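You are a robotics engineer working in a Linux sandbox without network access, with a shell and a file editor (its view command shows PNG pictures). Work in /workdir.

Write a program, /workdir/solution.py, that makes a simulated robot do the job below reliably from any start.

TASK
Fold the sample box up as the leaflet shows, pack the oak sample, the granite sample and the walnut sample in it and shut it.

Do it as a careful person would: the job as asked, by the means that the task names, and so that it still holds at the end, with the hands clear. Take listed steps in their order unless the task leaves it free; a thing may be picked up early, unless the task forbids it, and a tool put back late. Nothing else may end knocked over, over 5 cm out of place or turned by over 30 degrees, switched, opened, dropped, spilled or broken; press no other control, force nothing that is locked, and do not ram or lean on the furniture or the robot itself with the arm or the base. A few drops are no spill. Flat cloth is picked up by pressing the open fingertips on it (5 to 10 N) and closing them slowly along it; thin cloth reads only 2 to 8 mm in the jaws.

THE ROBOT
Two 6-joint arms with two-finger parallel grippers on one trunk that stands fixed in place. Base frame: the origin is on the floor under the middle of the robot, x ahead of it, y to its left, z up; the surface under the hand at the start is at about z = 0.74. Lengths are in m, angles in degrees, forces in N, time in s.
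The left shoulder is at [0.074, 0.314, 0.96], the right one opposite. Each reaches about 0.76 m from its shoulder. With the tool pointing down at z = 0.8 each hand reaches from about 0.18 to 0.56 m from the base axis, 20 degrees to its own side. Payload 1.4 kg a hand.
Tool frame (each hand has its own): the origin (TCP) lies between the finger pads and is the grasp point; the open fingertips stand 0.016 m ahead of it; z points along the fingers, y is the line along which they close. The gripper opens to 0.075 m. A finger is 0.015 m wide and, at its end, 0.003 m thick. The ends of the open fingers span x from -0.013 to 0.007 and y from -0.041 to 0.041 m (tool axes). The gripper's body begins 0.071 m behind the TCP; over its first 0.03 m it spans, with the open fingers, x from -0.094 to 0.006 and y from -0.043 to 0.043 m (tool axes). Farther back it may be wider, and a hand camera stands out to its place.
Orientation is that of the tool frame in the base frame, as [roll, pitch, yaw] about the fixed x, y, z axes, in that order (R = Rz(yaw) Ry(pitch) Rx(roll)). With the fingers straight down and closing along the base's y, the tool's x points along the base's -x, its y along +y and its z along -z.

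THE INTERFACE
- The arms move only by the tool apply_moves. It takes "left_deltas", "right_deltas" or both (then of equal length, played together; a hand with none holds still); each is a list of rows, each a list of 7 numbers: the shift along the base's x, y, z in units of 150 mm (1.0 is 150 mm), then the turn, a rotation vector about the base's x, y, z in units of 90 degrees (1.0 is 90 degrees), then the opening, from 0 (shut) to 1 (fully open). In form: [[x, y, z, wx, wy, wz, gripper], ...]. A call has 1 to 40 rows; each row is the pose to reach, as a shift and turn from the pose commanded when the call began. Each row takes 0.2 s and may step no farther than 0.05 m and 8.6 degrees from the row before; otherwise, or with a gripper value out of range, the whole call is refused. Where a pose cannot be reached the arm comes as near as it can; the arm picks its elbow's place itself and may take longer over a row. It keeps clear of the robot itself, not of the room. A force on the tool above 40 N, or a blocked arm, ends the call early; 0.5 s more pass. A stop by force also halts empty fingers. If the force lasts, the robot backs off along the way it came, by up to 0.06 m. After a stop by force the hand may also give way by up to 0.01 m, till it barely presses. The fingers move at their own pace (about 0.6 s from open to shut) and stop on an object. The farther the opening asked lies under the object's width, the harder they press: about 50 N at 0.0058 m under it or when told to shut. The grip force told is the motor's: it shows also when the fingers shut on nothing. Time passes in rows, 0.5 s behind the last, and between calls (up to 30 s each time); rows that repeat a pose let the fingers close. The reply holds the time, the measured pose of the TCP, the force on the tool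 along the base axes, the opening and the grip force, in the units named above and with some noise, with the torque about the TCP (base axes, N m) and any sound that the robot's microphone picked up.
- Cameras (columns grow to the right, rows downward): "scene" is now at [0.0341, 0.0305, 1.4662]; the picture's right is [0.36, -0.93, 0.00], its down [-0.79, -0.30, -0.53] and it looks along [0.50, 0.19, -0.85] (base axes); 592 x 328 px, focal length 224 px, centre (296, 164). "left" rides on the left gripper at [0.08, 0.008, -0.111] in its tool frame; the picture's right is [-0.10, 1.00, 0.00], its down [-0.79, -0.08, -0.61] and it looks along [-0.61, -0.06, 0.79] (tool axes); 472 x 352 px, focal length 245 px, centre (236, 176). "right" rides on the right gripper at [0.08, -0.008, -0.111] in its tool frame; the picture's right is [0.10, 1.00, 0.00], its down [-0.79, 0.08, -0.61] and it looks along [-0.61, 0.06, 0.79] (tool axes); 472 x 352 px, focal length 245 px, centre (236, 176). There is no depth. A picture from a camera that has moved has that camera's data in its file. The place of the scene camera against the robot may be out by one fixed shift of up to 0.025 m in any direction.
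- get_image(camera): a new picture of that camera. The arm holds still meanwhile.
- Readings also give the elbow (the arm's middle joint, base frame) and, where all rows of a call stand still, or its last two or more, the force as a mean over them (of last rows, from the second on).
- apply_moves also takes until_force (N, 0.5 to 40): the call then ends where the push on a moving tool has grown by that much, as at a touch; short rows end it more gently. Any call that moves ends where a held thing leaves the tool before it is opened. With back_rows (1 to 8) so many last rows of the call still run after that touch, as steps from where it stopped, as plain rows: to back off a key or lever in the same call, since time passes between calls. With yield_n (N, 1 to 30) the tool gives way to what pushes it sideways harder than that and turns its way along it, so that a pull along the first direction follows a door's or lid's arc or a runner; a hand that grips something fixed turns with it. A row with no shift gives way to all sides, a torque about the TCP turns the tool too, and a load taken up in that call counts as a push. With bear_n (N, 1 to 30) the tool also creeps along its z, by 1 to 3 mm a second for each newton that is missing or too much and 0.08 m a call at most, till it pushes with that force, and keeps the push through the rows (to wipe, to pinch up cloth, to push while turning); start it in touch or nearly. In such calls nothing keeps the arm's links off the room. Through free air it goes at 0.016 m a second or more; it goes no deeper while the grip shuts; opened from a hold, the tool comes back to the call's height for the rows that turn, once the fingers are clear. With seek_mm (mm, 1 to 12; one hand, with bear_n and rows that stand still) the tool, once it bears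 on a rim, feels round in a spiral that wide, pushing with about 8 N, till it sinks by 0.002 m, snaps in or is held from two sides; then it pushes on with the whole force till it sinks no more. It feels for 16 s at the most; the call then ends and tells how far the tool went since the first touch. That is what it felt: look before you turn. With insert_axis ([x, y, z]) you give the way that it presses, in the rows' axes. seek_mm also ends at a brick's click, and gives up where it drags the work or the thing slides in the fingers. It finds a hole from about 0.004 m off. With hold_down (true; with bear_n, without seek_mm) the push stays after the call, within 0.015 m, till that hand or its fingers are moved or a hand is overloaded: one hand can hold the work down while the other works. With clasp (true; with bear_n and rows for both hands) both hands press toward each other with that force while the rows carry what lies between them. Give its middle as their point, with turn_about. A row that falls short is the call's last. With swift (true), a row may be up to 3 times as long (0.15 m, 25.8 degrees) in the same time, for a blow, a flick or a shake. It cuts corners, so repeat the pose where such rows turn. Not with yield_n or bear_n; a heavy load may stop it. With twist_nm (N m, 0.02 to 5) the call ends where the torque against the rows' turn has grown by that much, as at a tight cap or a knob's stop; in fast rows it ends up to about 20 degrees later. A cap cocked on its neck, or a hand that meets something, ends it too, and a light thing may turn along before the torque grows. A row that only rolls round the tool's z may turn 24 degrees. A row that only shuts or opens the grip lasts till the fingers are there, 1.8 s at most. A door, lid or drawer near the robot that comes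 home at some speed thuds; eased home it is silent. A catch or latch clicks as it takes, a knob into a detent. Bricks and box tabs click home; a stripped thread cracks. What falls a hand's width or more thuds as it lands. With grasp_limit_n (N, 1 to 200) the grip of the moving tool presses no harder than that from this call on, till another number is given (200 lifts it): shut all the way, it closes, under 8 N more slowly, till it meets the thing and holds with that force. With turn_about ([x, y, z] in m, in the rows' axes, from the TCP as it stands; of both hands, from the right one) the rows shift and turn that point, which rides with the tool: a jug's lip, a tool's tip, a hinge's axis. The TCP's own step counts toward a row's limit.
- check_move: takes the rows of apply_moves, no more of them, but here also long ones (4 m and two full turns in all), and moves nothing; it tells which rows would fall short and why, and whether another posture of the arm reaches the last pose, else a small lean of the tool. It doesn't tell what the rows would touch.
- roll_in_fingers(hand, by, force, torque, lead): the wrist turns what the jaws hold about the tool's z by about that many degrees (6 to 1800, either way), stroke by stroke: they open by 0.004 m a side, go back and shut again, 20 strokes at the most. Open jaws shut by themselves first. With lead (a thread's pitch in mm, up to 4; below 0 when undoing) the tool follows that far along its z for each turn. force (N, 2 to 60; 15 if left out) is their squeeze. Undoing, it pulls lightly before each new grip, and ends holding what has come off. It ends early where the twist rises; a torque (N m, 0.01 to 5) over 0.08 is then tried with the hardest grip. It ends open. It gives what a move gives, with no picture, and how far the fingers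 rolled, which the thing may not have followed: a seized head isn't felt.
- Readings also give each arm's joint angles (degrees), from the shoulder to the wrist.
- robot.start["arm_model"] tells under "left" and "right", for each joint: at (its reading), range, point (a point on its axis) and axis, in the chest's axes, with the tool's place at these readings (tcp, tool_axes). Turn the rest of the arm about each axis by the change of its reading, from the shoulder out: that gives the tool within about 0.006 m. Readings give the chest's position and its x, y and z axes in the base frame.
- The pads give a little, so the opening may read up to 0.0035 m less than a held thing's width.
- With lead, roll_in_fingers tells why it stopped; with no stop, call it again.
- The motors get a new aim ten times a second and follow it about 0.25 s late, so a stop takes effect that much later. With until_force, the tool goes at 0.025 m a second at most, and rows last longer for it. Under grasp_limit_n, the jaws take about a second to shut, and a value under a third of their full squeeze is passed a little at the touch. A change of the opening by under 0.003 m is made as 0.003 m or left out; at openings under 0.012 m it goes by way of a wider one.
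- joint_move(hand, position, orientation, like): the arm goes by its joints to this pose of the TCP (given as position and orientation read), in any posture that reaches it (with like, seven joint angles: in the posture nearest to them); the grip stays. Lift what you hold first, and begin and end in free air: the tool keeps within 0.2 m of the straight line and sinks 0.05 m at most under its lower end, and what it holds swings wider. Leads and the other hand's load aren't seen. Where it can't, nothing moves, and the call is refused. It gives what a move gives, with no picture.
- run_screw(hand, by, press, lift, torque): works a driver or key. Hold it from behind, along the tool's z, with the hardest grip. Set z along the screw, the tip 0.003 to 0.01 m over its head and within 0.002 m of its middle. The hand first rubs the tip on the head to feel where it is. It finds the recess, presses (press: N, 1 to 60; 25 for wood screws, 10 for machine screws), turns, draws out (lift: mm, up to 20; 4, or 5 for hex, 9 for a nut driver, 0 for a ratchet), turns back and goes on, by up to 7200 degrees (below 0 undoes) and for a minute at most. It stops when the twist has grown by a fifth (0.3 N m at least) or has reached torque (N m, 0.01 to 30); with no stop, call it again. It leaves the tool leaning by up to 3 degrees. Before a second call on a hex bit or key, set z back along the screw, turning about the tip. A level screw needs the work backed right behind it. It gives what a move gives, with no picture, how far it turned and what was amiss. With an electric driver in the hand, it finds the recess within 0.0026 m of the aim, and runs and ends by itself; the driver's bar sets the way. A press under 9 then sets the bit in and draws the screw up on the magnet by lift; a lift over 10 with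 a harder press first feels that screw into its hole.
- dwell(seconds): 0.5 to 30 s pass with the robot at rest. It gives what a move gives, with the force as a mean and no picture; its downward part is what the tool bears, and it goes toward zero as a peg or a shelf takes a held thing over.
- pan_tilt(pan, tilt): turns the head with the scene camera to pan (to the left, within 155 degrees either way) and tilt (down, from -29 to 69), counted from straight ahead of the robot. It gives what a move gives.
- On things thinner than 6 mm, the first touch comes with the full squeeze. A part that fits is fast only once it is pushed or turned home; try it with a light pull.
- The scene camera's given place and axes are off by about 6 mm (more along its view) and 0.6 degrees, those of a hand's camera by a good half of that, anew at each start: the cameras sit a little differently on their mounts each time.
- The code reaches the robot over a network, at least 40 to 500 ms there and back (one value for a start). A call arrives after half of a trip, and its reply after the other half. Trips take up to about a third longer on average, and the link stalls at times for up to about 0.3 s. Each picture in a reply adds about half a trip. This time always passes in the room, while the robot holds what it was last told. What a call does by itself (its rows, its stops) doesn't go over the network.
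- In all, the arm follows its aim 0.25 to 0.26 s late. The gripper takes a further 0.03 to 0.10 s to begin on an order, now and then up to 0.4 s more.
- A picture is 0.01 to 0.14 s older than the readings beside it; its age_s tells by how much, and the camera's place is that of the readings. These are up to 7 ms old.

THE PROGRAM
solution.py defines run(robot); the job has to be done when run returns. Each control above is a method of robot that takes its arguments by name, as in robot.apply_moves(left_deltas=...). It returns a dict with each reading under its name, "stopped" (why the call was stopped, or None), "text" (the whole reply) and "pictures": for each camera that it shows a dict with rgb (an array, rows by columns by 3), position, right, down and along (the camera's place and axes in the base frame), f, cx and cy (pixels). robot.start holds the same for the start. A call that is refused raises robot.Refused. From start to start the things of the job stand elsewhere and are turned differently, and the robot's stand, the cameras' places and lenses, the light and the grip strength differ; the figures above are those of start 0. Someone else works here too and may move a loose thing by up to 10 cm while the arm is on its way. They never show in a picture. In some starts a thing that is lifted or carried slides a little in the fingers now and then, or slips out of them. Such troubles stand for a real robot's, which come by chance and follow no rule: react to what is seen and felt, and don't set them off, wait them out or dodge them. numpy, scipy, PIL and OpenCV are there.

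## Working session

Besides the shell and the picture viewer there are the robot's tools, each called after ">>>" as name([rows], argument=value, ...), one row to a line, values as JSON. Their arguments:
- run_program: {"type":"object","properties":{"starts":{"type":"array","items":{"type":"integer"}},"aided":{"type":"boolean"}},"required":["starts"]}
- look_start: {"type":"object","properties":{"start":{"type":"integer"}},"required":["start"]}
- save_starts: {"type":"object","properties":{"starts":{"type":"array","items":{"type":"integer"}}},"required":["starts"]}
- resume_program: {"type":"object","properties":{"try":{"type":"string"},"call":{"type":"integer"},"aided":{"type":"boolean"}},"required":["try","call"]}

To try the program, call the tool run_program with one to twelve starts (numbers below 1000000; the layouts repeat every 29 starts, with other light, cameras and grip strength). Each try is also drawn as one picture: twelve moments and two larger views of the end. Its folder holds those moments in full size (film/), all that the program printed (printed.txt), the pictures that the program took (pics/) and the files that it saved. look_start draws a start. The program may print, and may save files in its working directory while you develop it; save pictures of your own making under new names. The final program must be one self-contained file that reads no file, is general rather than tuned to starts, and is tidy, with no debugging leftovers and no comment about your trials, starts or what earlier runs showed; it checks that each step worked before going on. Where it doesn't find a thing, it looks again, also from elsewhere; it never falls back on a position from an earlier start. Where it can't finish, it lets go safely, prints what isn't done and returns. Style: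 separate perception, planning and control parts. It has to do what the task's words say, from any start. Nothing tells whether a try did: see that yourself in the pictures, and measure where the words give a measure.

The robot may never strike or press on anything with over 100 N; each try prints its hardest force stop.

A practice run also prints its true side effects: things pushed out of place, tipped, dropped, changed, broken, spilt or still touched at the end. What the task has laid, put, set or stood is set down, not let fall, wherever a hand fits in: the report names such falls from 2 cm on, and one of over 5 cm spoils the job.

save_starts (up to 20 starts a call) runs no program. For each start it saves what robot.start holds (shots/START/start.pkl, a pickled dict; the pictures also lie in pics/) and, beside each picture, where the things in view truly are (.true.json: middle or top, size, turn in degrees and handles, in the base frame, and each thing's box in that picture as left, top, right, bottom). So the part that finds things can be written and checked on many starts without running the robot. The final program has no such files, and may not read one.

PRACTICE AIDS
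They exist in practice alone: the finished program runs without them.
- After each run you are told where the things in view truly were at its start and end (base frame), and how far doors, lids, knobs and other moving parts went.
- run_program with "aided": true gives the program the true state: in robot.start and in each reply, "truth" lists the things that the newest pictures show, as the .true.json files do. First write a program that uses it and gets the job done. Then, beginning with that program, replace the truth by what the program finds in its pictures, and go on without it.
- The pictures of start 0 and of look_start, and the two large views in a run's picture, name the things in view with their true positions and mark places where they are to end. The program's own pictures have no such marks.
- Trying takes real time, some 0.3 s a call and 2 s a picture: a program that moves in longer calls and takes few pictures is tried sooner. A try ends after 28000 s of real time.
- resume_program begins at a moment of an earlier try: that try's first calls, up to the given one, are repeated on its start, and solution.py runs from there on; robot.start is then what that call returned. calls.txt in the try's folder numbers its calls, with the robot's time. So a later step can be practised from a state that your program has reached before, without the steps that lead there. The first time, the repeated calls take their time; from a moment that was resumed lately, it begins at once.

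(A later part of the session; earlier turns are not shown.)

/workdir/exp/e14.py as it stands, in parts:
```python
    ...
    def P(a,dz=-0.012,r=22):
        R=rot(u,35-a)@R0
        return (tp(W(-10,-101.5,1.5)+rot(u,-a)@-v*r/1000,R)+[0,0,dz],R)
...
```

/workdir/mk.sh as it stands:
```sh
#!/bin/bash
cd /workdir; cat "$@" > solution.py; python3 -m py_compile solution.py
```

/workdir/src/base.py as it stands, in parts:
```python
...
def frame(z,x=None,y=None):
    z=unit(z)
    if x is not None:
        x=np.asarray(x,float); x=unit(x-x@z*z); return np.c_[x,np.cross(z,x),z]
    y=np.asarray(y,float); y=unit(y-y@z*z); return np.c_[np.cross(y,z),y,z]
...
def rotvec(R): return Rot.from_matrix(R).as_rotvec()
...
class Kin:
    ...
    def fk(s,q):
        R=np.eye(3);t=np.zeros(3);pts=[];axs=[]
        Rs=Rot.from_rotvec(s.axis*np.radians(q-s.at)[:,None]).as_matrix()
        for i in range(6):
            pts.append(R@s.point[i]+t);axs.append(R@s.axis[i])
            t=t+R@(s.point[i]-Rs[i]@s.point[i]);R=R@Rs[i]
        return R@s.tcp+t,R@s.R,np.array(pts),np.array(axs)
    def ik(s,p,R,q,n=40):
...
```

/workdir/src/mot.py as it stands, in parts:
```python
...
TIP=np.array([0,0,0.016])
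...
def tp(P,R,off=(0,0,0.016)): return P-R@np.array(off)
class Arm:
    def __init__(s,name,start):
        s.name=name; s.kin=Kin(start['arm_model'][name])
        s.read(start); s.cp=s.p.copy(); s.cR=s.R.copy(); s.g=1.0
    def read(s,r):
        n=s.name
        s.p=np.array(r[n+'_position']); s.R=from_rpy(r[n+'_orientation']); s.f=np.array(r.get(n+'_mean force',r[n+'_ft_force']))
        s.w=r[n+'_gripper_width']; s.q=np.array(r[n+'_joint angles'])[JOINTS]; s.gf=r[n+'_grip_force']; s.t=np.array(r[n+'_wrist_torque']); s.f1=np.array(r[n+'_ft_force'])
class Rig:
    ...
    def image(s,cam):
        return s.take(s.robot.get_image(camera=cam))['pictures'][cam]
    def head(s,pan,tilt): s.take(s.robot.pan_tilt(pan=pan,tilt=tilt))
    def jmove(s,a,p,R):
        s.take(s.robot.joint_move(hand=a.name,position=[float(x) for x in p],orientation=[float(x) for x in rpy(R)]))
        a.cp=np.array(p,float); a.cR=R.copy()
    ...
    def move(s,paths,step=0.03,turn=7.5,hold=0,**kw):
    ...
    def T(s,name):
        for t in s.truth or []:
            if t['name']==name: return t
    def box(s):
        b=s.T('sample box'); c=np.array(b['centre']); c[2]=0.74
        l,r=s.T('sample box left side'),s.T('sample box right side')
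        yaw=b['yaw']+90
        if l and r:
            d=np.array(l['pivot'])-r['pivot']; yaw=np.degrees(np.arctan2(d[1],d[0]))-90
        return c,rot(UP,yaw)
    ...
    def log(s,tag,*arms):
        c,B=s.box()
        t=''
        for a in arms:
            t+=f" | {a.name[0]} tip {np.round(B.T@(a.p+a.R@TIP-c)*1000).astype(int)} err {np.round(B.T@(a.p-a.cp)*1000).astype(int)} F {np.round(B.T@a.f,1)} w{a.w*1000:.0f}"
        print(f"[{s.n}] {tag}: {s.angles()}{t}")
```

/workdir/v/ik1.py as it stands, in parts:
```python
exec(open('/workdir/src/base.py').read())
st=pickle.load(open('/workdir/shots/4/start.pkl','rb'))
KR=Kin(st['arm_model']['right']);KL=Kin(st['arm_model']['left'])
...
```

>>> resume_program(try="runs/020_start15", call=18, aided=true)

```text
start 15: the program ran to its end; ended at 196 s after 28 calls; force stops 0; side effects: none; picture: runs/022_start15/film.png
truly, at the start (base frame, m): sample box middle [0.41, -0.218, 0.741], turned -98.0 degrees; oak sample middle [0.559, 0.187, 0.758], turned -172.0 degrees; sample box inside top [0.411, -0.219, 0.743], turned -98.0 degrees; granite sample middle [0.574, 0.081, 0.758], turned -172.0 degrees; walnut sample middle [0.588, -0.024, 0.758], turned -172.0 degrees; sample box wall top middle [0.281, -0.202, 0.741], turned to -0.0 degrees (shut 90.0, open 0.0); sample box front wall middle [0.309, -0.205, 0.741], turned to -0.0 degrees (shut 90.0, open 0.0); sample box left front ear middle [0.324, -0.08, 0.741], turned to -0.0 degrees (shut 90.0, open 0.0); sample box inner wall middle [0.254, -0.198, 0.741], turned to -0.0 degrees (shut 90.0, open 0.0); sample box left side middle [0.426, -0.093, 0.741], turned to 0.0 degrees (shut 90.0, open 0.0); sample box right front ear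 middle [0.291, -0.33, 0.741], turned to -0.0 degrees (shut 90.0, open 0.0); sample box right side middle [0.393, -0.343, 0.741], turned to 0.0 degrees (shut 90.0, open 0.0); sample box back wall middle [0.51, -0.232, 0.741], turned to -0.0 degrees (shut 90.0, open 0.0); sample box left back ear middle [0.526, -0.107, 0.741], turned to 0.0 degrees (shut 90.0, open 0.0); orange work t-shirt middle [0.337, 0.123, 0.751], its own corners (two of the hem, then the upper outer ends) [[0.292, 0.28, 0.749], [0.384, 0.28, 0.75], [0.437, 0.178, 0.75], [0.236, 0.178, 0.75]], the middle of its top edge [0.337, 0.306, 0.742], 28% lying open; sample box right back ear middle [0.493, -0.356, 0.741], turned to 0.0 degrees (shut 90.0, open 0.0)
truly, at the end (base frame, m): sample box middle [0.441, -0.268, 0.742], turned -98.0 degrees; sample box inside top [0.443, -0.269, 0.743], turned -98.0 degrees; granite sample middle [0.574, 0.081, 0.758], turned -172.0 degrees; walnut sample middle [0.588, -0.024, 0.758], turned -172.0 degrees; sample box right side middle [0.427, -0.367, 0.766], turned to 94.2 degrees (shut 90.0, open 0.0); orange work t-shirt middle [0.337, 0.123, 0.751], its own corners (two of the hem, then the upper outer ends) [[0.292, 0.28, 0.749], [0.384, 0.28, 0.75], [0.437, 0.178, 0.75], [0.236, 0.178, 0.75]], the middle of its top edge [0.337, 0.306, 0.742], 28% lying open; sample box right front ear middle [0.329, -0.371, 0.767], turned to -38.1 degrees (shut 90.0, open 0.0); sample box right back ear middle [0.518, -0.398, 0.767], turned to -38.2 degrees (shut 90.0, open 0.0); sample box front wall middle [0.341, -0.254, 0.742], turned to 1.0 degrees (shut 90.0, open 0.0); sample box wall top middle [0.314, -0.25, 0.742], turned to 0.0 degrees (shut 90.0, open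 0.0); sample box back wall middle [0.542, -0.283, 0.742], turned to -0.3 degrees (shut 90.0, open 0.0); sample box inner wall middle [0.287, -0.246, 0.743], turned to 0.0 degrees (shut 90.0, open 0.0); sample box left front ear middle [0.358, -0.129, 0.746], turned to 0.7 degrees (shut 90.0, open 0.0); sample box right lid wing middle [0.623, -0.412, 0.742], turned to 0.1 degrees (shut 90.0, open 0.0); sample box left side middle [0.46, -0.144, 0.746], turned to 10.4 degrees (shut 90.0, open 0.0); sample box lid middle [0.637, -0.297, 0.741], turned to 0.2 degrees (shut 90.0, open 0.0)
truly, parts that move: sample box wall top turns from 90 (shut) to 0 (open) degrees: -0 at the start, -0 to -0 on the way, 0 at the end; sample box front wall turns from 90 (shut) to 0 (open) degrees: -0 at the start, -0 to 1 on the way, 1 at the end; sample box left front ear turns from 90 (shut) to 0 (open) degrees: -0 at the start, -0 to 0.7 on the way, 0.7 at the end; sample box inner wall turns from 90 (shut) to 0 (open) degrees: -0 at the start, -0 to -0 on the way, 0 at the end; sample box left side turns from 90 (shut) to 0 (open) degrees: 0 at the start, 0 to 10.9 on the way, 10.4 at the end; sample box right front ear turns from 90 (shut) to 0 (open) degrees: -0 at the start, -67.7 to -0 on the way, -38.1 at the end; sample box right side turns from 90 (shut) to 0 (open) degrees: 0 at the start, 0 to 157.4 on the way, 94.2 at the end; sample box back wall turns from 90 (shut) to 0 (open) degrees: -0 at the start, -0.3 to 0.7 on the way, -0.3 at the end
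[2] re: box [0.42, -0.249, 0.745] -7.0 t2 RS=32 FW=1 LS=11 | r tip [  -5 -107   10] err [-3  0 -9] F [-0.   1.2  0.1] w4
fold 90 0 box [0.427, -0.241, 0.742] -9.0 t0 RS=93 LS=11 [-1.6  0.4] tq 0.27 0.0028
   free box [0.427, -0.241, 0.742] -9.0 t0 RS=47 LS=11
fold 90 30 box [0.43, -0.245, 0.741] -11.0 t0 RS=91 LS=11 [-0.1 10.7] tq 0.2 0.0022
   free box [0.427, -0.245, 0.742] -11.0 t0 RS=52 LS=11
fold 90 30 box [0.43, -0.247, 0.741] -12.0 t0 RS=91 LS=11 [ 0.1 13. ] tq 0.21 0.0022
   free box [0.43, -0.246, 0.742] -12.0 t0 RS=52 LS=11
fold 130 0 box [0.433, -0.255, 0.742] -11.0 t0 RS=135 LS=11 [-0.2  5.8] tq 0.09 0.0022
   free box [0.434, -0.251, 0.742] -12.0 t0 RS=70 RFE=-1 RBE=-1 LS=11
fold 145 0 box [0.443, -0.256, 0.741] -11.0 t0 RS=143 RFE=-10 RBE=-10 LS=11 [-5.2 10. ] tq 1.04 0.0036
   free box [0.439, -0.257, 0.742] -12.0 t0 RS=78 RFE=-3 RBE=-4 LS=11
  says: ['the right forearm leant on something, up to 8 N']
fold 160 0 box [0.459, -0.255, 0.747] -9.0 t3 RS=148 RFE=-22 RBE=-22 LS=3 LFE=1 [-5.3 13.7] tq 1.09 0.007
  says: ['the right forearm leant on something, up to 9 N']
   free box [0.441, -0.264, 0.742] -10.0 t0 RS=86 RFE=-18 RBE=-18 LFE=1 LS=11
  says: ['the right forearm leant on something, up to 6 N']
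fold 160 20 box [0.454, -0.26, 0.747] -8.0 t3 RS=157 RFE=-68 RBE=-68 FW=1 BW=1 LS=4 LFE=1 [-3.7 13.8] tq 1.78 0.0025
   free box [0.441, -0.268, 0.742] -8.0 t0 RS=94 RFE=-38 RBE=-38 FW=1 LFE=1 LS=10
[28] open: box [0.441, -0.268, 0.742] -8.0 t0 RS=94 RFE=-38 RBE=-38 FW=1 LFE=1 LS=10 | r tip [ -17 -109  115] err [ -4  -8 -19] F [-0.5  1.1 -2.5] w52
```

```bash
cd /workdir && cat > v/stiff.py <<'E'
exec(open('/workdir/src/base.py').read())
import sys,glob
st=pickle.load(open('/workdir/shots/4/start.pkl','rb'))
K={n:Kin(st['arm_model'][n]) for n in ('left','right')}
X=[];Y=[];S=[]
for f in sys.argv[1:]:
  for d in pickle.load(open(f,'rb')):
    if d['a']=='left' and '018' not in f: continue
    k=K[d['a']]
    q,e0=k.ik(d['p'],d['R'],d['q']);qc,e=k.ik(d['cp'],d['cR'],q)
    if e>1e-3: continue
    p,R,pts,axs=k.fk(q)
    J=np.r_[np.cross(axs,p-pts).T,axs.T]
    tau=-J.T@np.r_[d['f'],d['t']]
    X.append(np.degrees(np.radians(qc-q)));Y.append(tau);S.append(np.r_[(k.fk(d['q'])[0]-d['p'])*1000,np.degrees(rotvec(k.fk(d['q'])[1]@d['R'].T))])
X=np.array(X);Y=np.array(Y);print(np.abs(np.array(S)).max(0))
import matplotlib;matplotlib.use('Agg');import matplotlib.pyplot as P
f,a=P.subplots(2,3,figsize=(12,7))
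for j in range(6): a.flat[j].plot(X[:,j],Y[:,j],'.');a.flat[j].grid()
P.savefig('v/a.png')
E
python3 v/stiff.py runs/02[02]_start15/data.pkl
```

```text
[0.7717 0.468  0.5793 0.103  0.1608 0.1029]Traceback (most recent call last):
  File "/workdir/v/stiff.py", line 17, in <module>
    import matplotlib;matplotlib.use('Agg');import matplotlib.pyplot as P
    ^^^^^^^^^^^^^^^^^
ModuleNotFoundError: No module named 'matplotlib'
```

```bash
cd /workdir && python3 - <<'E'
s=open('v/stiff.py').read()
s=s[:s.index('import matplotlib')]+'''
for j in range(6):
    m=np.ones(len(X),bool)
    for it in range(4):
        k=X[m,j]@Y[m,j]/(X[m,j]@X[m,j]);r=Y[:,j]-k*X[:,j];m=np.abs(r)<2.5*np.std(r[m])
    print(j,round(k*57.3,1),np.std(r[m]).round(2),np.std(Y[:,j]).round(2),m.sum(),len(m))
    i=np.argsort(X[:,j])[np.linspace(0,len(X)-1,12).astype(int)];print(np.round(X[i,j],1),np.round(Y[i,j],2),sep='\\n')
'''
open('v/stiff.py','w').write(s)
E
python3 v/stiff.py runs/02[02]_start15/data.pkl
```

```text
[0.7717 0.468  0.5793 0.103  0.1608 0.1029]
0 76.1 0.38 0.91 37 38
[-1.2 -0.5 -0.4 -0.3 -0.2  0.   0.1  0.2  0.3  0.5  0.8  1.7]
[-1.67 -0.45  0.   -0.51 -0.13 -0.01 -1.05  0.54 -0.15  1.3   1.25  2.76]
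1 11.5 0.56 1.34 27 38
[-2.6 -2.1 -1.3 -0.8 -0.7 -0.4 -0.   0.2  0.6  1.   1.4  3.9]
[ 0.65  0.51  0.11  0.61 -0.58 -0.29  2.46  1.33  0.97  2.08  1.36  4.79]
2 25.5 1.0 1.1 38 38
[-2.3 -0.9 -0.7 -0.4 -0.3 -0.   0.2  0.3  0.4  0.7  1.3  3.7]
[-0.9   0.35  0.14  0.54  1.17 -0.35 -0.02  0.69  1.52  1.34  1.79 -0.41]
3 8.8 0.63 0.72 38 38
[-6.4 -1.6 -1.6 -1.  -0.6 -0.   0.5  1.5  1.8  2.   2.1  3. ]
[-2.15  0.06 -0.79  0.51  0.71 -0.31  0.51  0.14  0.68  0.32 -0.93 -0.24]
4 1.9 0.26 0.34 36 38
[-4.4 -3.7 -3.5 -2.7 -1.9 -1.3 -0.4  0.6  1.1  2.7  3.1  6.8]
[-0.46  0.09  0.47  0.12  0.06  0.16  0.45  0.36  0.47 -0.04  1.05  0.67]
5 11.3 0.08 0.21 35 38
[-2.  -0.9 -0.6 -0.4 -0.3 -0.3 -0.2 -0.1  0.   0.1  0.6  1. ]
[ 0.79 -0.19 -0.16  0.   -0.12 -0.22 -0.1  -0.07  0.1   0.02 -0.02  0.3 ]
```

```bash
cd /workdir && cat > exp/e15.py <<'E'
def run(robot):
    g=Rig(robot);L,Rr=g.L,g.Rt
    g.head(-25,55);g.image('scene')
    c,B=g.box(); u,v=B[:,0],B[:,1]
    W=lambda a,b,h: c+B@np.array([a,b,h])/1000
    g.move({Rr:[(Rr.cp,Rr.cR,0)]})
    R=frame([0.15,0,-1],x=[-1,0,0])
    P=W(0,0,0)
    g.jmove(Rr,tp(P+[0,0,.05],R),R)
    g.move({Rr:[(tp(P+[0,0,-.02],R),R)]},hold=2,step=0.01); g.log('press',Rr)
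    for d in ([-.03,0,0],[-.06,0,0],[-.09,0,0],[-.09,.04,0],[-.09,.08,0],[-.09,.04,0],[-.09,0,0]):
        g.move({Rr:[(tp(P+[0,0,-.02]+d,R),R)]},hold=2,step=0.01); g.log('drag',Rr)
    g.move({Rr:[(Rr.cp+[0,0,.08],R)]})
    P=np.array([0.33,-0.52,0.74])
    for R in (frame([0,0,-1],x=[-1,0,0]),frame([0.5,0.5,-1],x=[-1,0,0]),frame([0.7,-0.3,-1],x=[-1,1,0])):
        g.jmove(Rr,tp(P+[0,0,.05],R),R)
        g.move({Rr:[(tp(P+[0,0,.02],R),R)]},hold=2,step=0.01)
        for d in ([0,0,-.03],[0,0,-.06],[0.02,0,-.06],[0,0.03,-.06],[-0.02,0,-.06],[0,-0.03,-.06],[0,0,.03]):
            g.move({Rr:[(tp(P+d,R),R)]},hold=2,step=0.02); print(d,np.round((Rr.p+Rr.R@TIP-P)*1000),Rr.f)
E
./mk.sh src/base.py src/mot.py exp/e15.py
```

```text
(no output)
```

>>> run_program(starts=[2], aided=true)

```text
start 2: the program ran to its end; ended at 57 s after 40 calls; force stops 6, the hardest at 64 N; side effects: none; picture: runs/023_start2/film.png
truly, at the start (base frame, m): sample box middle [0.454, -0.297, 0.741], turned -126.0 degrees; oak sample middle [0.657, 0.135, 0.758], turned -178.0 degrees; sample box inside top [0.456, -0.298, 0.743], turned -126.0 degrees; granite sample middle [0.661, 0.029, 0.758], turned -178.0 degrees; walnut sample middle [0.665, -0.077, 0.758], turned -178.0 degrees; orange work t-shirt middle [0.437, 0.073, 0.751], its own corners (two of the hem, then the upper outer ends) [[0.392, 0.23, 0.749], [0.484, 0.23, 0.75], [0.537, 0.128, 0.75], [0.336, 0.128, 0.75]], the middle of its top edge [0.437, 0.256, 0.742], 28% lying open; sample box inner wall middle [0.328, -0.204, 0.741], turned to -0.0 degrees (shut 90.0, open 0.0); sample box wall top middle [0.35, -0.22, 0.741], turned to -0.0 degrees (shut 90.0, open 0.0); sample box front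 wall middle [0.373, -0.236, 0.741], turned to -0.0 degrees (shut 90.0, open 0.0); sample box right front ear middle [0.297, -0.337, 0.741], turned to -0.0 degrees (shut 90.0, open 0.0); sample box left front ear middle [0.447, -0.134, 0.741], turned to -0.0 degrees (shut 90.0, open 0.0); sample box right side middle [0.379, -0.398, 0.741], turned to 0.0 degrees (shut 90.0, open 0.0); sample box left side middle [0.529, -0.195, 0.741], turned to 0.0 degrees (shut 90.0, open 0.0); sample box back wall middle [0.536, -0.357, 0.741], turned to -0.0 degrees (shut 90.0, open 0.0); sample box right back ear middle [0.461, -0.458, 0.741], turned to 0.0 degrees (shut 90.0, open 0.0); sample box left back ear middle [0.61, -0.255, 0.741], turned to 0.0 degrees (shut 90.0, open 0.0)
truly, at the end (base frame, m): sample box middle [0.41, -0.276, 0.741], turned -126.0 degrees; oak sample middle [0.657, 0.135, 0.758], turned -178.0 degrees; sample box inside top [0.411, -0.277, 0.743], turned -126.0 degrees; granite sample middle [0.661, 0.029, 0.758], turned -178.0 degrees; walnut sample middle [0.665, -0.077, 0.758], turned -178.0 degrees; sample box right back ear middle [0.417, -0.437, 0.742], turned to 0.0 degrees (shut 90.0, open 0.0); sample box right side middle [0.336, -0.378, 0.742], turned to 0.0 degrees (shut 90.0, open 0.0); sample box right lid wing middle [0.504, -0.487, 0.742], turned to 0.0 degrees (shut 90.0, open 0.0); sample box right front ear middle [0.253, -0.317, 0.742], turned to 0.0 degrees (shut 90.0, open 0.0); orange work t-shirt middle [0.437, 0.073, 0.751], its own corners (two of the hem, then the upper outer ends) [[0.392, 0.23, 0.749], [0.484, 0.23, 0.75], [0.537, 0.128, 0.75], [0.336, 0.128, 0.75]], the middle of its top edge [0.437, 0.256, 0.742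], 28% lying open; sample box back wall middle [0.492, -0.335, 0.742], turned to 0.0 degrees (shut 90.0, open 0.0); sample box lid middle [0.569, -0.392, 0.742], turned to -0.0 degrees (shut 90.0, open 0.0); sample box left front ear middle [0.401, -0.114, 0.742], turned to 0.0 degrees (shut 90.0, open 0.0); sample box front wall middle [0.328, -0.216, 0.742], turned to 0.0 degrees (shut 90.0, open 0.0); sample box wall top middle [0.305, -0.2, 0.742], turned to 0.0 degrees (shut 90.0, open 0.0); sample box lid flap middle [0.643, -0.446, 0.741], turned to 0.0 degrees (shut 90.0, open 0.0)
truly, parts that move: sample box inner wall turns from 90 (shut) to 0 (open) degrees: -0 at the start, -0 to -0 on the way, 0 at the end; sample box wall top turns from 90 (shut) to 0 (open) degrees: -0 at the start, -0 to -0 on the way, 0 at the end; sample box front wall turns from 90 (shut) to 0 (open) degrees: -0 at the start, -0 to -0 on the way, 0 at the end; sample box right front ear turns from 90 (shut) to 0 (open) degrees: -0 at the start, -0 to -0 on the way, 0 at the end; sample box left front ear turns from 90 (shut) to 0 (open) degrees: -0 at the start, -0 to -0 on the way, 0 at the end; sample box right side turns from 90 (shut) to 0 (open) degrees: 0 at the start, 0 to 0 on the way, 0 at the end; sample box left side turns from 90 (shut) to 0 (open) degrees: 0 at the start, 0 to 0 on the way, 0 at the end; sample box back wall turns from 90 (shut) to 0 (open) degrees: -0 at the start, -0 to -0 on the way, 0 at the end
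.5] w0
[9] drag: box [0.425, -0.283, 0.741] -36.0 t0  | r tip [-11   2   1] err [50 16 21] F [ 4.5 -2.9  9.6] w0
[10] drag: box [0.414, -0.251, 0.741] -37.0 t0  | r tip [-16   6   2] err [42 10 21] F [ 2.7 -5.2 11. ] w0
[11] drag: box [0.414, -0.25, 0.741] -37.0 t0  | r tip [-13   3   1] err [21 37 20] F [0.4 4.8 9. ] w0
[12] drag: box [0.412, -0.272, 0.741] -36.0 t0  | r tip [-11  -2   0] err [13 44 20] F [-1.7  5.7  9.2] w0
[0, 0, -0.03] [ 2. -0. -1.] [-4.06  3.16 16.83]
[0, 0, -0.06] [ 0. -0. -5.] [-3.87  5.35 31.85]
[0.02, 0, -0.06] [ 3. -0. -1.] [-5.84  3.64 30.93]
[0, 0.03, -0.06] [ 1.  3. -4.] [-1.08 -0.4  32.52]
[-0.02, 0, -0.06] [-2. -0. -5.] [ 1.54  6.87 33.66]
[0, -0.03, -0.06] [ 0. -3. -2.] [-0.93  9.12 31.89]
[0, 0, 0.03] [ 1. -2. 26.] [ 2.45 -3.12 -1.55]
[0, 0, -0.03] [ 1. -2.  0.] [-5.58  1.75 15.68]
[0, 0, -0.06] [ 1. -2. -1.] [-10.16  -0.94  28.38]
[0.02, 0, -0.06] [ 2. -2. -1.] [-14.31  -3.89  28.78]
[0, 0.03, -0.06] [ 1.  2. -4.] [-13.46 -10.16  32.38]
[-0.02, 0, -0.06] [-0. -2. -1.] [-5.57 -1.27 26.74]
[0, -0.03, -0.06] [ 0. -3. -1.] [-6.91  2.28 22.69]
[0, 0, 0.03] [ 2. -1. 29.] [ 2.13 -4.44 -1.73]
  stopped: stopped in row 4 (right hand): the force on the tool passed its limit at 43 N (the readings are from after the stop); the commanded pose is now the measured one
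[0, 0, -0.03] [ 2.  0. -1.] [-0.4  0.5  0.9]
  stopped: stopped in row 3 (right hand): the force on the tool passed its limit at 60 N (the readings are from after the stop); the commanded pose is now the measured one
[0, 0, -0.06] [ 2. -1. -3.] [-3.7  0.   2.3]
  stopped: stopped in row 3 (right hand): the force on the tool passed its limit at 64 N (the readings are from after the stop); the commanded pose is now the measured one
[0.02, 0, -0.06] [ 2. -1. -3.] [-1.2 -0.8  3.1]
  stopped: stopped in row 4 (right hand): the force on the tool passed its limit at 56 N (the readings are from after the stop); the commanded pose is now the measured one
[0, 0.03, -0.06] [ 3. -0. -2.] [-3.2  2.3  2.2]
  stopped: stopped in row 4 (right hand): the force on the tool passed its limit at 54 N (the readings are from after the stop); the commanded pose is now the measured one
[-0.02, 0, -0.06] [ 3. -1. -3.] [-4.  -0.9  2.1]
  stopped: stopped in row 3 (right hand): the force on the tool passed its limit at 49 N (the readings are from after the stop); the commanded pose is now the measured one
[0, -0.03, -0.06] [ 3. -1. -2.] [-3.2 -0.8  2.6]
[0, 0, 0.03] [-4.  1. 22.] [-1.03 -0.15 -3.37]
```

```bash
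cd /workdir && python3 v/stiff.py runs/023_start2/data.pkl
```

```text
[0.691  0.6373 0.3813 0.1059 0.1559 0.1058]
0 69.4 0.34 1.47 33 34
[-1.9 -0.8 -0.1 -0.1 -0.   0.   0.   0.2  0.4  1.2  1.4  4.1]
[-2.22 -0.94 -0.3  -0.2   0.21  0.13  0.85  0.23  0.18  0.87  2.25  5.62]
1 73.6 0.79 3.69 34 34
[-1.3 -0.5  0.   0.   0.6  1.9  2.4  3.   5.4  6.9  7.1  7.4]
[-0.72  0.3  -0.05  0.23  0.88  3.61  2.61  3.37  5.83  9.97  9.03 10.26]
2 78.5 0.52 1.66 34 34
[-0.5  0.   0.   0.2  0.4  0.5  1.3  1.8  2.   2.2  2.4  3.6]
[-0.55 -1.22 -0.2   0.67  0.05  0.96  1.6   2.51  3.71  2.28  4.47  4.37]
3 12.8 0.43 1.44 34 34
[-14.2 -12.5  -9.8  -7.5  -2.9  -0.3   0.    0.    0.3   1.7   3.7   7.5]
[-3.09 -3.18 -1.49 -1.8  -0.68  0.07  0.    0.37  0.82  0.98  1.24  2.01]
4 11.8 0.14 0.62 32 34
[-6.2 -2.6 -0.6  0.   0.   0.   0.1  0.3  0.7  1.9  3.7  7.4]
[-1.22 -0.7  -0.   -0.27 -0.02  0.05  0.09 -0.04 -0.08 -0.04  0.98  1.3 ]
5 10.7 0.06 0.22 32 34
[-3.2 -2.1 -1.6 -0.7 -0.3 -0.3 -0.2  0.   0.   0.   0.4  1.5]
[-0.54 -0.33 -0.29 -0.14  0.01 -0.05 -0.    0.02  0.12 -0.04  0.16  0.37]
```

```bash
cd /workdir && python3 -c "
import json,glob
T=json.load(open('shots/4/pics/000_scene.true.json'))['things']
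for t in T: print({k:v for k,v in t.items() if k!='box'})
S={}
for f in glob.glob('shots/*/pics/*.true.json'):
    for t in json.load(open(f))['things']:
        S.setdefault(t['name'],set()).add(tuple(t.get('size',())))
for k,v in S.items(): print(k,v)
" | cut -c1-330
```

```text
{'name': 'sample box', 'centre': [0.455, -0.202, 0.741], 'size': [0.203, 0.153, 0.003], 'yaw': -80.0, 'tilt': 0, 'foot_top_z': [0.74, 0.743]}
{'name': 'oak sample', 'centre': [0.58, 0.24, 0.758], 'size': [0.05, 0.075, 0.019], 'yaw': -178.0, 'tilt': 0, 'foot_top_z': [0.749, 0.768]}
{'name': 'sample box inside', 'top': [0.456, -0.201, 0.743], 'size': [0.176, 0.116], 'yaw': -80.0}
{'name': 'granite sample', 'centre': [0.583, 0.134, 0.758], 'size': [0.05, 0.075, 0.019], 'yaw': -178.0, 'tilt': 0, 'foot_top_z': [0.749, 0.768]}
{'name': 'walnut sample', 'centre': [0.587, 0.028, 0.758], 'size': [0.05, 0.075, 0.019], 'yaw': -178.0, 'tilt': 0, 'foot_top_z': [0.749, 0.768]}
{'name': 'sample box front wall', 'centre': [0.355, -0.219, 0.741], 'moves': 'turns', 'axis': [-0.17, 0.99, 0.0], 'pivot': [0.379, -0.215, 0.741], 'now': -0.0, 'shut_open': [90.0, 0.0]}
{'name': 'sample box wall top', 'centre': [0.327, -0.223, 0.741], 'moves': 'turns', 'axis': [-0.17, 0.99, 0.0], 'pivot': [0.331, -0.223, 0.741], 'now': -0.0, 'shut_open': [90.0, 0.0]}
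{'name': 'sample box inner wall', 'centre': [0.301, -0.228, 0.741], 'handles': [[0.285, -0.231, 0.741]], 'moves': 'turns', 'axis': [-0.17, 0.99, 0.0], 'pivot': [0.324, -0.224, 0.741], 'now': -0.0, 'shut_open': [90.0, 0.0]}
{'name': 'orange work t-shirt', 'centre': [0.387, 0.173, 0.751], 'corners': [[0.249, 0.016, 0.766], [0.524, 0.014, 0.747], [0.528, 0.337, 0.752], [0.245, 0.335, 0.75]], 'top_z': 0.773, 'own_corners': [[0.342, 0.33, 0.749], [0.434, 0.33, 0.75], [0.487, 0.228, 0.75], [0.286, 0.228, 0.75]], 'lies_open': 0.28, 'neck': [0.387, 0.356,
{'name': 'sample box right front ear', 'centre': [0.375, -0.343, 0.741], 'handles': [[0.352, -0.343, 0.741]], 'moves': 'turns', 'axis': [-0.17, 0.99, 0.0], 'pivot': [0.404, -0.339, 0.741], 'now': -0.0, 'shut_open': [90.0, 0.0]}
{'name': 'sample box right side', 'centre': [0.476, -0.326, 0.741], 'moves': 'turns', 'axis': [-0.99, -0.17, 0.0], 'pivot': [0.472, -0.302, 0.741], 'now': 0.0, 'shut_open': [90.0, 0.0]}
{'name': 'sample box left front ear', 'centre': [0.332, -0.095, 0.741], 'handles': [[0.312, -0.108, 0.741]], 'moves': 'turns', 'axis': [-0.17, 0.99, 0.0], 'pivot': [0.361, -0.089, 0.741], 'now': -0.0, 'shut_open': [90.0, 0.0]}
{'name': 'sample box left side', 'centre': [0.433, -0.077, 0.741], 'moves': 'turns', 'axis': [0.99, 0.17, 0.0], 'pivot': [0.438, -0.102, 0.741], 'now': 0.0, 'shut_open': [90.0, 0.0]}
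{'name': 'sample box back wall', 'centre': [0.555, -0.184, 0.741], 'moves': 'turns', 'axis': [0.17, -0.99, 0.0], 'pivot': [0.53, -0.189, 0.741], 'now': -0.0, 'shut_open': [90.0, 0.0]}
{'name': 'sample box right back ear', 'centre': [0.575, -0.309, 0.741], 'handles': [[0.595, -0.301, 0.741]], 'moves': 'turns', 'axis': [0.17, -0.99, 0.0], 'pivot': [0.548, -0.314, 0.741], 'now': 0.0, 'shut_open': [90.0, 0.0]}
{'name': 'sample box left back ear', 'centre': [0.533, -0.06, 0.741], 'handles': [[0.555, -0.066, 0.741]], 'moves': 'turns', 'axis': [0.17, -0.99, 0.0], 'pivot': [0.505, -0.064, 0.741], 'now': 0.0, 'shut_open': [90.0, 0.0]}
sample box {(0.203, 0.153, 0.003)}
oak sample {(0.05, 0.075, 0.019)}
sample box inside {(0.176, 0.116)}
granite sample {(0.05, 0.075, 0.019)}
walnut sample {(0.05, 0.075, 0.019)}
sample box wall top {()}
sample box front wall {()}
sample box inner wall {()}
sample box left front ear {()}
sample box right front ear {()}
sample box left side {()}
sample box right side {()}
sample box back wall {()}
sample box left back ear {()}
orange work t-shirt {()}
sample box right back ear {()}
sample box leaflet {(0.42, 0.193, 0.265)}
sample board {(0.07, 0.3, 0.009)}
sample box lid {()}
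sample box left lid wing {()}
```

```bash
cd /workdir && cat > src/geo.py <<'E'
import numpy as np, cv2, pickle
from collections import namedtuple
from scipy.spatial.transform import Rotation
np.set_printoptions(precision=3,suppress=True,linewidth=170)
X,Y,Z=np.eye(3)
TABLE=0.74
def unit(v):
    v=np.asarray(v,float); return v/np.linalg.norm(v)
def spin(vec):
    return cv2.Rodrigues(np.asarray(vec,float))[0]
def unspin(R):
    return Rotation.from_matrix(R[:3,:3]).as_rotvec()
def pose(p=(0,0,0),R=np.eye(3)):
    T=np.eye(4); T[:3,:3]=R; T[:3,3]=p; return T
def shift(x=0,y=0,z=0):
    return pose(np.array([x,y,z],float)/1000)
def turn(axis,deg,about=(0,0,0)):
    R=spin(unit(axis)*np.radians(deg)); c=np.asarray(about,float)/1000
    return pose(c-R@c,R)
def inverse(T):
    return pose(-T[:3,:3].T@T[:3,3],T[:3,:3].T)
def apply(T,P):
    return np.asarray(P)@T[:3,:3].T+T[:3,3]
def blend(A,B,s):
    return pose(A[:3,3]+s*(B[:3,3]-A[:3,3]),spin(s*unspin(B[:3,:3]@A[:3,:3].T))@A[:3,:3])
def angle_between(A,B):
    return np.degrees(np.linalg.norm(unspin(A[:3,:3]@B[:3,:3].T)))
DOWN=pose(R=np.diag([-1.,1,-1]))
JOINTS=[0,1,3,4,5,6]
class Chain:
    def __init__(s,model,chest):
        s.at=np.radians(model['at'])[JOINTS]; s.range=np.radians(model['range'])[JOINTS]
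        s.point=apply(chest,np.array(model['point'])[JOINTS]); s.axis=np.array([chest[:3,:3]@unit(a) for a in np.array(model['axis'])[JOINTS]])
        s.tool=chest@pose(model['tcp'],Rotation.from_matrix(np.array(model['tool_axes']).T).as_matrix())
    def forward(s,q):
        R=np.eye(3);t=np.zeros(3);pts=np.empty((6,3));axs=np.empty((6,3))
        for i in range(6):
            pts[i]=R@s.point[i]+t;axs[i]=R@s.axis[i]
            Ri=spin(s.axis[i]*(q[i]-s.at[i]))
            t=t+R@(s.point[i]-Ri@s.point[i]);R=R@Ri
        T=pose(t,R)@s.tool
        return T,np.r_[np.cross(axs,T[:3,3]-pts).T,axs.T],pts
    def solve(s,T,q,margin=0.0,rounds=40):
        q=np.array(q,float);w=np.array([1,1,1,.2,.2,.2])
        for _ in range(rounds):
            T1,J,_=s.forward(q)
            e=w*np.r_[T[:3,3]-T1[:3,3],unspin(T[:3,:3]@T1[:3,:3].T)]
            if np.linalg.norm(e)<1e-4: break
            J=w[:,None]*J
            d=np.linalg.solve(J.T@J+1e-4*np.eye(6),J.T@e)
            q=np.clip(q+d*min(1,0.35/max(np.abs(d).max(),1e-9)),s.range[:,0]+margin,s.range[:,1]-margin)
        return q,np.linalg.norm(e)
    def search(s,T,q=None,margin=0.0):
        az=np.arctan2(*(T[:3,3]-0.2*T[:3,2]-s.point[0])[1::-1])
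        best=(None,9)
        seeds=[] if q is None else [q]
        seeds+=[np.r_[az,np.radians(r)] for r in ([20,80,70,90,0],[50,60,10,90,0],[20,100,40,50,-60],[20,100,40,130,60])]
        for q0 in seeds:
            r=s.solve(T,q0,margin)
            if r[1]<best[1]: best=r
            if best[1]<1e-3: break
        return best
E
cat > src/ctl.py <<'E'
STIFF=np.array([80,80,80,11,11,10.])
class Trouble(Exception): pass
Aim=namedtuple('Aim','T g F M',defaults=(None,np.zeros(3),np.zeros(3)))
DATA=[]
def tip(T,gap=0.0):
    """tool pose whose fingertip (inner face, gap mm from the middle) is at T"""
    return T@shift(0,-gap,-16)
class Arm:
    def __init__(s,name,start):
        s.name=name
        chest=pose(start['chest position'],Rotation.from_matrix(np.array(start['chest axes']).T).as_matrix())
        s.chain=Chain(start['arm_model'][name],chest)
        s.read(start); s.sent=s.T.copy(); s.aim=Aim(s.T.copy(),1.0); s.qa=s.q.copy(); s.bias=np.zeros(6)
    def read(s,r):
        n=s.name
        s.T=pose(r[n+'_position'],Rotation.from_euler('xyz',r[n+'_orientation'],degrees=True).as_matrix())
        s.f=np.array(r.get(n+'_mean force',r[n+'_ft_force'])); s.t=np.array(r[n+'_wrist_torque'])
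        s.w=r[n+'_gripper_width']; s.gf=r[n+'_grip_force']
        s.q=s.chain.solve(s.T,np.radians(r[n+'_joint angles'])[JOINTS])[0]
    def command(s,q,aim):
        J=s.chain.forward(q)[1]
        qc=q+s.bias+J.T@np.r_[aim.F,aim.M]/STIFF
        return s.chain.forward(np.clip(qc,s.chain.range[:,0]+0.01,s.chain.range[:,1]-0.01))[0]
    def rows(s,aims,step,deg):
        out=[];a0,q,last=s.aim,s.qa,s.sent
        for a in aims:
            if a.g is None: a=a._replace(g=a0.g)
            n=int(max(1,np.ceil(np.linalg.norm(a.T[:3,3]-a0.T[:3,3])*1000/step-1e-6),np.ceil(angle_between(a.T,a0.T)/deg-1e-6),np.ceil(np.linalg.norm(np.subtract(a.F,a0.F))/6)))
            for k in np.arange(1,n+1)/n:
                m=Aim(blend(a0.T,a.T,k),*[np.asarray(x)+k*(np.asarray(y)-x) for x,y in zip(a0[1:],a[1:])])
                q,err=s.chain.solve(m.T,q,0.02)
                if err>0.003: raise Trouble(f'{s.name} cannot reach {m.T[:3,3]} {m.T[:3,2]} q={np.degrees(q).round()} err {err:.3f}')
                out+=s.bridge(last,s.command(q,m),m,q);last=out[-1][0]
            a0=a
        return out
    def bridge(s,last,C,m,q):
        n=int(max(1,np.ceil(np.linalg.norm(C[:3,3]-last[:3,3])/0.048),np.ceil(angle_between(C,last)/8.4)))
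        return [(blend(last,C,k/n),m,q) for k in range(1,n+1)]
    def swing(s,aim):
        if aim.g is None: aim=aim._replace(g=s.aim.g)
        q1,err=s.chain.search(aim.T,s.qa,0.02)
        if err>0.003: raise Trouble(f'{s.name} cannot reach {aim.T[:3,3]} {aim.T[:3,2]} q={np.degrees(q1).round()} err {err:.3f}')
        n=int(max(1,np.abs(q1-s.qa).max()/0.1,np.linalg.norm(aim.T[:3,3]-s.aim.T[:3,3])/0.04));out=[];last=s.sent
        for k in np.arange(1,n+1)/n:
            q=s.qa+k*(q1-s.qa);m=Aim(s.chain.forward(q)[0],aim.g)
            out+=s.bridge(last,s.command(q,m),m,q);last=out[-1][0]
        return out
class Rig:
    def __init__(s,robot):
        s.robot=robot; s.truth={}; s.n=0; s.heard=[]
        start=dict(robot.start)
        try: mem=pickle.load(open('/workdir/resume.pkl','rb')) if start['clock']>0 else None
        except Exception as e: print('no resume state',e); mem=None
        if mem: start['arm_model']=mem['model']
        s.model=start['arm_model']
        s.L=Arm('left',start); s.R=Arm('right',start); s.take(start); s.n=0; s.states={}
        if mem:
            s.n=mem['n'];s.states=mem['states'];s.truth={**mem['states'][s.n]['truth'],**s.truth}
            for a in (s.L,s.R): a.sent,aim,a.qa,a.bias=mem['states'][s.n][a.name];a.aim=Aim(*aim)
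    def save(s):
        s.states[s.n]={a.name:(a.sent,tuple(a.aim),a.qa,a.bias) for a in (s.L,s.R)}|{'truth':dict(s.truth)}
        pickle.dump(dict(model=s.model,states=s.states),open('states.pkl','wb'))
    def take(s,r):
        s.n+=1
        if 'left_position' in r:
            s.last=r; s.L.read(r); s.R.read(r)
        if r.get('truth'): s.truth.update({t['name']:t for t in r['truth']}); s.seen=[t['name'] for t in r['truth']]
        return r
    def image(s,cam):
        r=s.take(s.robot.get_image(camera=cam));s.save()
        return r['pictures'][cam]
    def head(s,pan,tilt): s.take(s.robot.pan_tilt(pan=pan,tilt=tilt));s.save()
    def wait(s,t): s.take(s.robot.dwell(seconds=t));s.save()
    def play(s,rows,hold=0,**kw):
        n=max(len(r) for r in rows.values())+hold
        rows={a:r+[r[-1]]*(n-len(r)) for a,r in rows.items()}
        for i in range(0,n,40):
            args={a.name+'_deltas':[[*((C[:3,3]-a.sent[:3,3])/0.15).tolist(),*(unspin(C[:3,:3]@a.sent[:3,:3].T)/(np.pi/2)).tolist(),float(np.clip(m.g,0,1))] for C,m,q in r[i:i+40]] for a,r in rows.items()}
            res=s.take(s.robot.apply_moves(**args,**kw))
            for a,r in rows.items(): a.sent,a.aim,a.qa=r[i:i+40][-1]
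            ex=[l for l in res['text'].split('\n') if not l.startswith(('left_','right_','chest','head','clock','stops so far'))]
            if ex: print('  says:',ex)
            if res['stopped']:
                for a in rows: a.sent=a.T.copy();a.aim=Aim(a.T.copy(),a.aim.g);a.qa=a.q.copy()
            s.save()
            if res['stopped']: break
        return res
    def move(s,paths,step=25,deg=7,hold=1,**kw):
        return s.play({a:a.rows(w,step,deg) for a,w in paths.items()},hold,**kw)
    def swing(s,aims,hold=1):
        return s.play({a:a.swing(w) for a,w in aims.items()},hold)
    def settle(s,*arms):
        for a in arms: a.bias=a.bias+a.qa-a.q
        s.move({a:[a.aim] for a in arms})
    def box(s):
        b=s.truth['sample box']; yaw=b['yaw']+90
        return pose([*b['centre'][:2],TABLE])@turn(Z,yaw)
    def hinge(s,name): return s.truth['sample box '+name]['now']
    def angles(s):
        ab=lambda n:''.join(w[0] for w in n.split()[2:]).upper()
        b=s.truth.get('sample box')
        return (f"box {b['centre']} {b['yaw']+90} t{b['tilt']} " if b else '')+' '.join(f"{ab(n)}={t['now']:.0f}" for n,t in s.truth.items() if n in s.seen and 'now' in t and abs(t['now'])>1.6)
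    def log(s,tag,*arms):
        B=s.box();t=''
        for a in arms:
            t+=f" | {a.name[0]} tip {np.round(apply(inverse(B)@a.T,[0,0,.016])*1000).astype(int)} err {np.round(B[:3,:3].T@(a.T-a.aim.T)[:3,3]*1000).astype(int)} {np.degrees(B[:3,:3].T@unspin(a.T@a.aim.T.T if 0 else a.T[:3,:3]@a.aim.T[:3,:3].T)).round().astype(int)} F {np.round(B[:3,:3].T@a.f).astype(int)} w{a.w*1000:.0f}"
        print(f"[{s.n}] {tag}: {s.angles()}{t}")
E
cat > exp/c1.py <<'E'
def run(robot):
    g=Rig(robot);L,R=g.L,g.R
    g.head(-25,55);rec=[]
    g.swing({R:Aim(pose([.2,-.55,1.0])@turn(Z,-55)@DOWN)})
    rec.append(dict(cam='scene',pic=g.image('scene')))
    B=g.box();rng=np.random.default_rng(1)
    def look(a,T):
        q0=a.qa.copy()
        try: g.swing({a:Aim(T)})
        except Trouble as e: print('skip');return
        rec.append(dict(cam=a.name,q=a.q.copy(),qa=a.qa.copy(),q0=q0,T=a.T.copy(),f=a.f,t=a.t,pic=g.image(a.name)))
        print(a.name,np.degrees(a.qa).round(),'dq',np.sign(a.qa-q0),'err',np.degrees(a.q-a.qa).round(2))
    for (u,v,h,yaw,lean,pit) in [(-100,0,130,0,0,0),(-60,-90,110,20,45,15),(-60,-130,100,0,55,30),(-60,60,120,0,-40,20),(-50,110,110,-10,-55,30),(-100,0,180,0,0,0),(0,-80,140,85,0,0),(0,60,140,-85,0,0),(-20,30,120,-50,0,10),(20,-60,100,45,10,25),(60,0,130,0,0,15),(-120,-50,90,0,25,0),(-100,0,130,0,0,0),(0,0,140,10,-20,5)]:
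        look(R,B@shift(u,v,h)@turn(Z,yaw)@turn(X,lean)@turn(Y,-pit)@DOWN)
    g.swing({R:Aim(pose([.2,-.55,1.0])@turn(Z,-55)@DOWN)})
    for (u,v,h,yaw,lean,pit) in [(-40,130,140,-60,0,10),(-60,100,110,-60,0,25),(-100,80,120,-20,-20,15),(0,120,130,-100,20,20),(-120,60,100,0,-30,10),(20,100,150,-130,25,10),(-60,150,180,-60,0,0),(-40,130,140,-60,0,10),(-20,60,150,-70,10,30)]:
        look(L,B@shift(u,v,h)@turn(Z,yaw)@turn(X,lean)@turn(Y,-pit)@DOWN)
    pickle.dump(dict(rec=rec,truth=g.truth,model=g.model,chest=(robot.start['chest position'],robot.start['chest axes'])),open('cal.pkl','wb'))
E
./mk.sh src/geo.py src/ctl.py exp/c1.py
```

```text
(no output)
```

>>> run_program(starts=[4], aided=true)

```text
start 4: the program ran to its end; ended at 90 s after 48 calls; force stops 0; side effects: none; picture: runs/024_start4/film.png
truly, at the start (base frame, m): sample box middle [0.455, -0.202, 0.741], turned -80.0 degrees; oak sample middle [0.58, 0.24, 0.758], turned -178.0 degrees; sample box inside top [0.456, -0.201, 0.743], turned -80.0 degrees; granite sample middle [0.583, 0.134, 0.758], turned -178.0 degrees; walnut sample middle [0.587, 0.028, 0.758], turned -178.0 degrees; sample box front wall middle [0.355, -0.219, 0.741], turned to -0.0 degrees (shut 90.0, open 0.0); sample box wall top middle [0.327, -0.223, 0.741], turned to -0.0 degrees (shut 90.0, open 0.0); sample box inner wall middle [0.301, -0.228, 0.741], turned to -0.0 degrees (shut 90.0, open 0.0); orange work t-shirt middle [0.387, 0.173, 0.751], its own corners (two of the hem, then the upper outer ends) [[0.342, 0.33, 0.749], [0.434, 0.33, 0.75], [0.487, 0.228, 0.75], [0.286, 0.228, 0.75]], the middle of its top edge [0.387, 0.356, 0.742], 28% lying open; sample box right front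 ear middle [0.375, -0.343, 0.741], turned to -0.0 degrees (shut 90.0, open 0.0); sample box right side middle [0.476, -0.326, 0.741], turned to 0.0 degrees (shut 90.0, open 0.0); sample box left front ear middle [0.332, -0.095, 0.741], turned to -0.0 degrees (shut 90.0, open 0.0); sample box left side middle [0.433, -0.077, 0.741], turned to 0.0 degrees (shut 90.0, open 0.0); sample box back wall middle [0.555, -0.184, 0.741], turned to -0.0 degrees (shut 90.0, open 0.0); sample box right back ear middle [0.575, -0.309, 0.741], turned to 0.0 degrees (shut 90.0, open 0.0); sample box left back ear middle [0.533, -0.06, 0.741], turned to 0.0 degrees (shut 90.0, open 0.0)
truly, at the end (base frame, m): sample box middle [0.455, -0.202, 0.741], turned -80.0 degrees; oak sample middle [0.58, 0.24, 0.758], turned -178.0 degrees; sample box inside top [0.456, -0.201, 0.743], turned -80.0 degrees; sample box left side middle [0.433, -0.077, 0.741], turned to 0.0 degrees (shut 90.0, open 0.0); sample box left front ear middle [0.332, -0.095, 0.741], turned to -0.0 degrees (shut 90.0, open 0.0); sample box front wall middle [0.355, -0.219, 0.741], turned to -0.0 degrees (shut 90.0, open 0.0); sample box left back ear middle [0.533, -0.06, 0.741], turned to 0.0 degrees (shut 90.0, open 0.0); sample box wall top middle [0.327, -0.223, 0.741], turned to -0.0 degrees (shut 90.0, open 0.0); sample box back wall middle [0.555, -0.184, 0.741], turned to -0.0 degrees (shut 90.0, open 0.0); sample box inner wall middle [0.301, -0.228, 0.741], turned to -0.0 degrees (shut 90.0, open 0.0); sample box right side middle [0.476, -0.326, 0.741], turned to 0.0 degrees (shut 90.0, open 0.0); sample box right front ear middle [0.375, -0.343, 0.741], turned to -0.0 degrees (shut 90.0, open 0.0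); sample box left lid wing middle [0.633, -0.053, 0.741], turned to 0.0 degrees (shut 90.0, open 0.0); sample box lid middle [0.649, -0.168, 0.741], turned to 0.0 degrees (shut 90.0, open 0.0); sample box right back ear middle [0.575, -0.309, 0.741], turned to 0.0 degrees (shut 90.0, open 0.0); sample box right lid wing middle [0.672, -0.281, 0.741], turned to 0.0 degrees (shut 90.0, open 0.0)
truly, parts that move: sample box front wall turns from 90 (shut) to 0 (open) degrees: -0 at the start, -0 to -0 on the way, -0 at the end; sample box wall top turns from 90 (shut) to 0 (open) degrees: -0 at the start, -0 to -0 on the way, -0 at the end; sample box inner wall turns from 90 (shut) to 0 (open) degrees: -0 at the start, -0 to -0 on the way, -0 at the end; sample box right front ear turns from 90 (shut) to 0 (open) degrees: -0 at the start, -0 to -0 on the way, -0 at the end; sample box right side turns from 90 (shut) to 0 (open) degrees: 0 at the start, 0 to 0 on the way, 0 at the end; sample box left front ear turns from 90 (shut) to 0 (open) degrees: -0 at the start, -0 to -0 on the way, -0 at the end; sample box left side turns from 90 (shut) to 0 (open) degrees: 0 at the start, 0 to 0 on the way, 0 at the end; sample box back wall turns from 90 (shut) to 0 (open) degrees: -0 at the start, -0 to -0 on the way, -0 at the end
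. -1. -1. -1.] err [-11.71   8.31 -12.88  26.47 -11.24   6.79]
  says: ["right joints allow a turn about the tool's z of: [100.0, -140.0]"]
right [13. 43. 71. 52. 91.  3.] dq [ 1.  1. -1.  1.  1.  1.] err [-14.35 -14.61  22.89  -9.31 -21.41  14.94]
  says: ["right joints allow a turn about the tool's z of: [140.0, -110.0]"]
right [ -6.  28. 110.  50.  66. -17.] dq [-1. -1.  1. -1. -1. -1.] err [-19.6    0.56   3.72  10.14 -11.66   4.04]
  says: ["right joints allow a turn about the tool's z of: [110.0, -140.0]"]
right [ 15.  22. 104.  54.  90.   5.] dq [ 1. -1. -1.  1.  1.  1.] err [-20.2  -13.97  15.58  -1.53 -18.27   8.75]
  says: ["right joints allow a turn about the tool's z of: [100.0, -140.0]"]
right [ 22.  38.  79.  59. 110.   0.] dq [ 1.  1. -1.  1.  1. -1.] err [-14.62 -19.63  21.93  -7.61 -19.79  13.58]
  says: ['right hand out of reach, approached as far as the arm can: row 14 (row 14: joint 4 at its end (1 is at the shoulder); short by 0.011 m and 2.0 degrees)', "right joints allow a turn about the tool's z of: [120.0, -120.0]"]
  says: ["left joints allow a turn about the tool's z of: [120.0, -120.0]"]
left [49. 67. 24. 80. 90. -1.] dq [ 1.  1. -1.  1.  1. -1.] err [-0.1  -1.48  3.44 -1.44 -0.12  0.39]
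  says: ["left joints allow a turn about the tool's z of: [120.0, -120.0]"]
left [53. 47. 69. 39. 91.  2.] dq [ 1. -1.  1. -1.  1.  1.] err [-0.25  0.92 -0.22  0.19 -0.24 -0.21]
  says: ["left joints allow a turn about the tool's z of: [170.0, -70.0]"]
left [53. 45. 73. 38. 86. 46.] dq [ 1. -1.  1. -1. -1.  1.] err [-0.18  1.12 -0.62  0.55  0.32 -0.62]
  says: ["left joints allow a turn about the tool's z of: [70.0, -170.0]"]
left [ 49.  44.  72.  36.  91. -44.] dq [-1. -1. -1. -1.  1. -1.] err [ 0.03  0.84  0.42  0.55 -0.52  0.12]
  says: ["left joints allow a turn about the tool's z of: [190.0, -40.0]"]
left [55. 41. 88. 20. 87. 68.] dq [ 1. -1.  1. -1. -1.  1.] err [-0.26  1.01 -0.37  0.21  0.36 -0.51]
  says: ["left joints allow a turn about the tool's z of: [40.0, -190.0]"]
left [ 49.  48.  62.  43.  88. -73.] dq [-1.  1. -1.  1.  1. -1.] err [ 0.16 -0.62  0.24 -0.28 -0.41  0.53]
skip
  says: ["left joints allow a turn about the tool's z of: [120.0, -120.0]"]
left [49. 66. 24. 80. 90. -1.] dq [-1.  1. -1.  1.  1.  1.] err [ 0.19 -0.2  -0.35 -0.   -0.27 -0.3 ]
  says: ["left joints allow a turn about the tool's z of: [110.0, -130.0]"]
left [ 53.  55.  47.  47.  95. -11.] dq [ 1. -1.  1. -1.  1. -1.] err [-0.11  0.83 -0.99  0.58 -0.23  0.33]
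```

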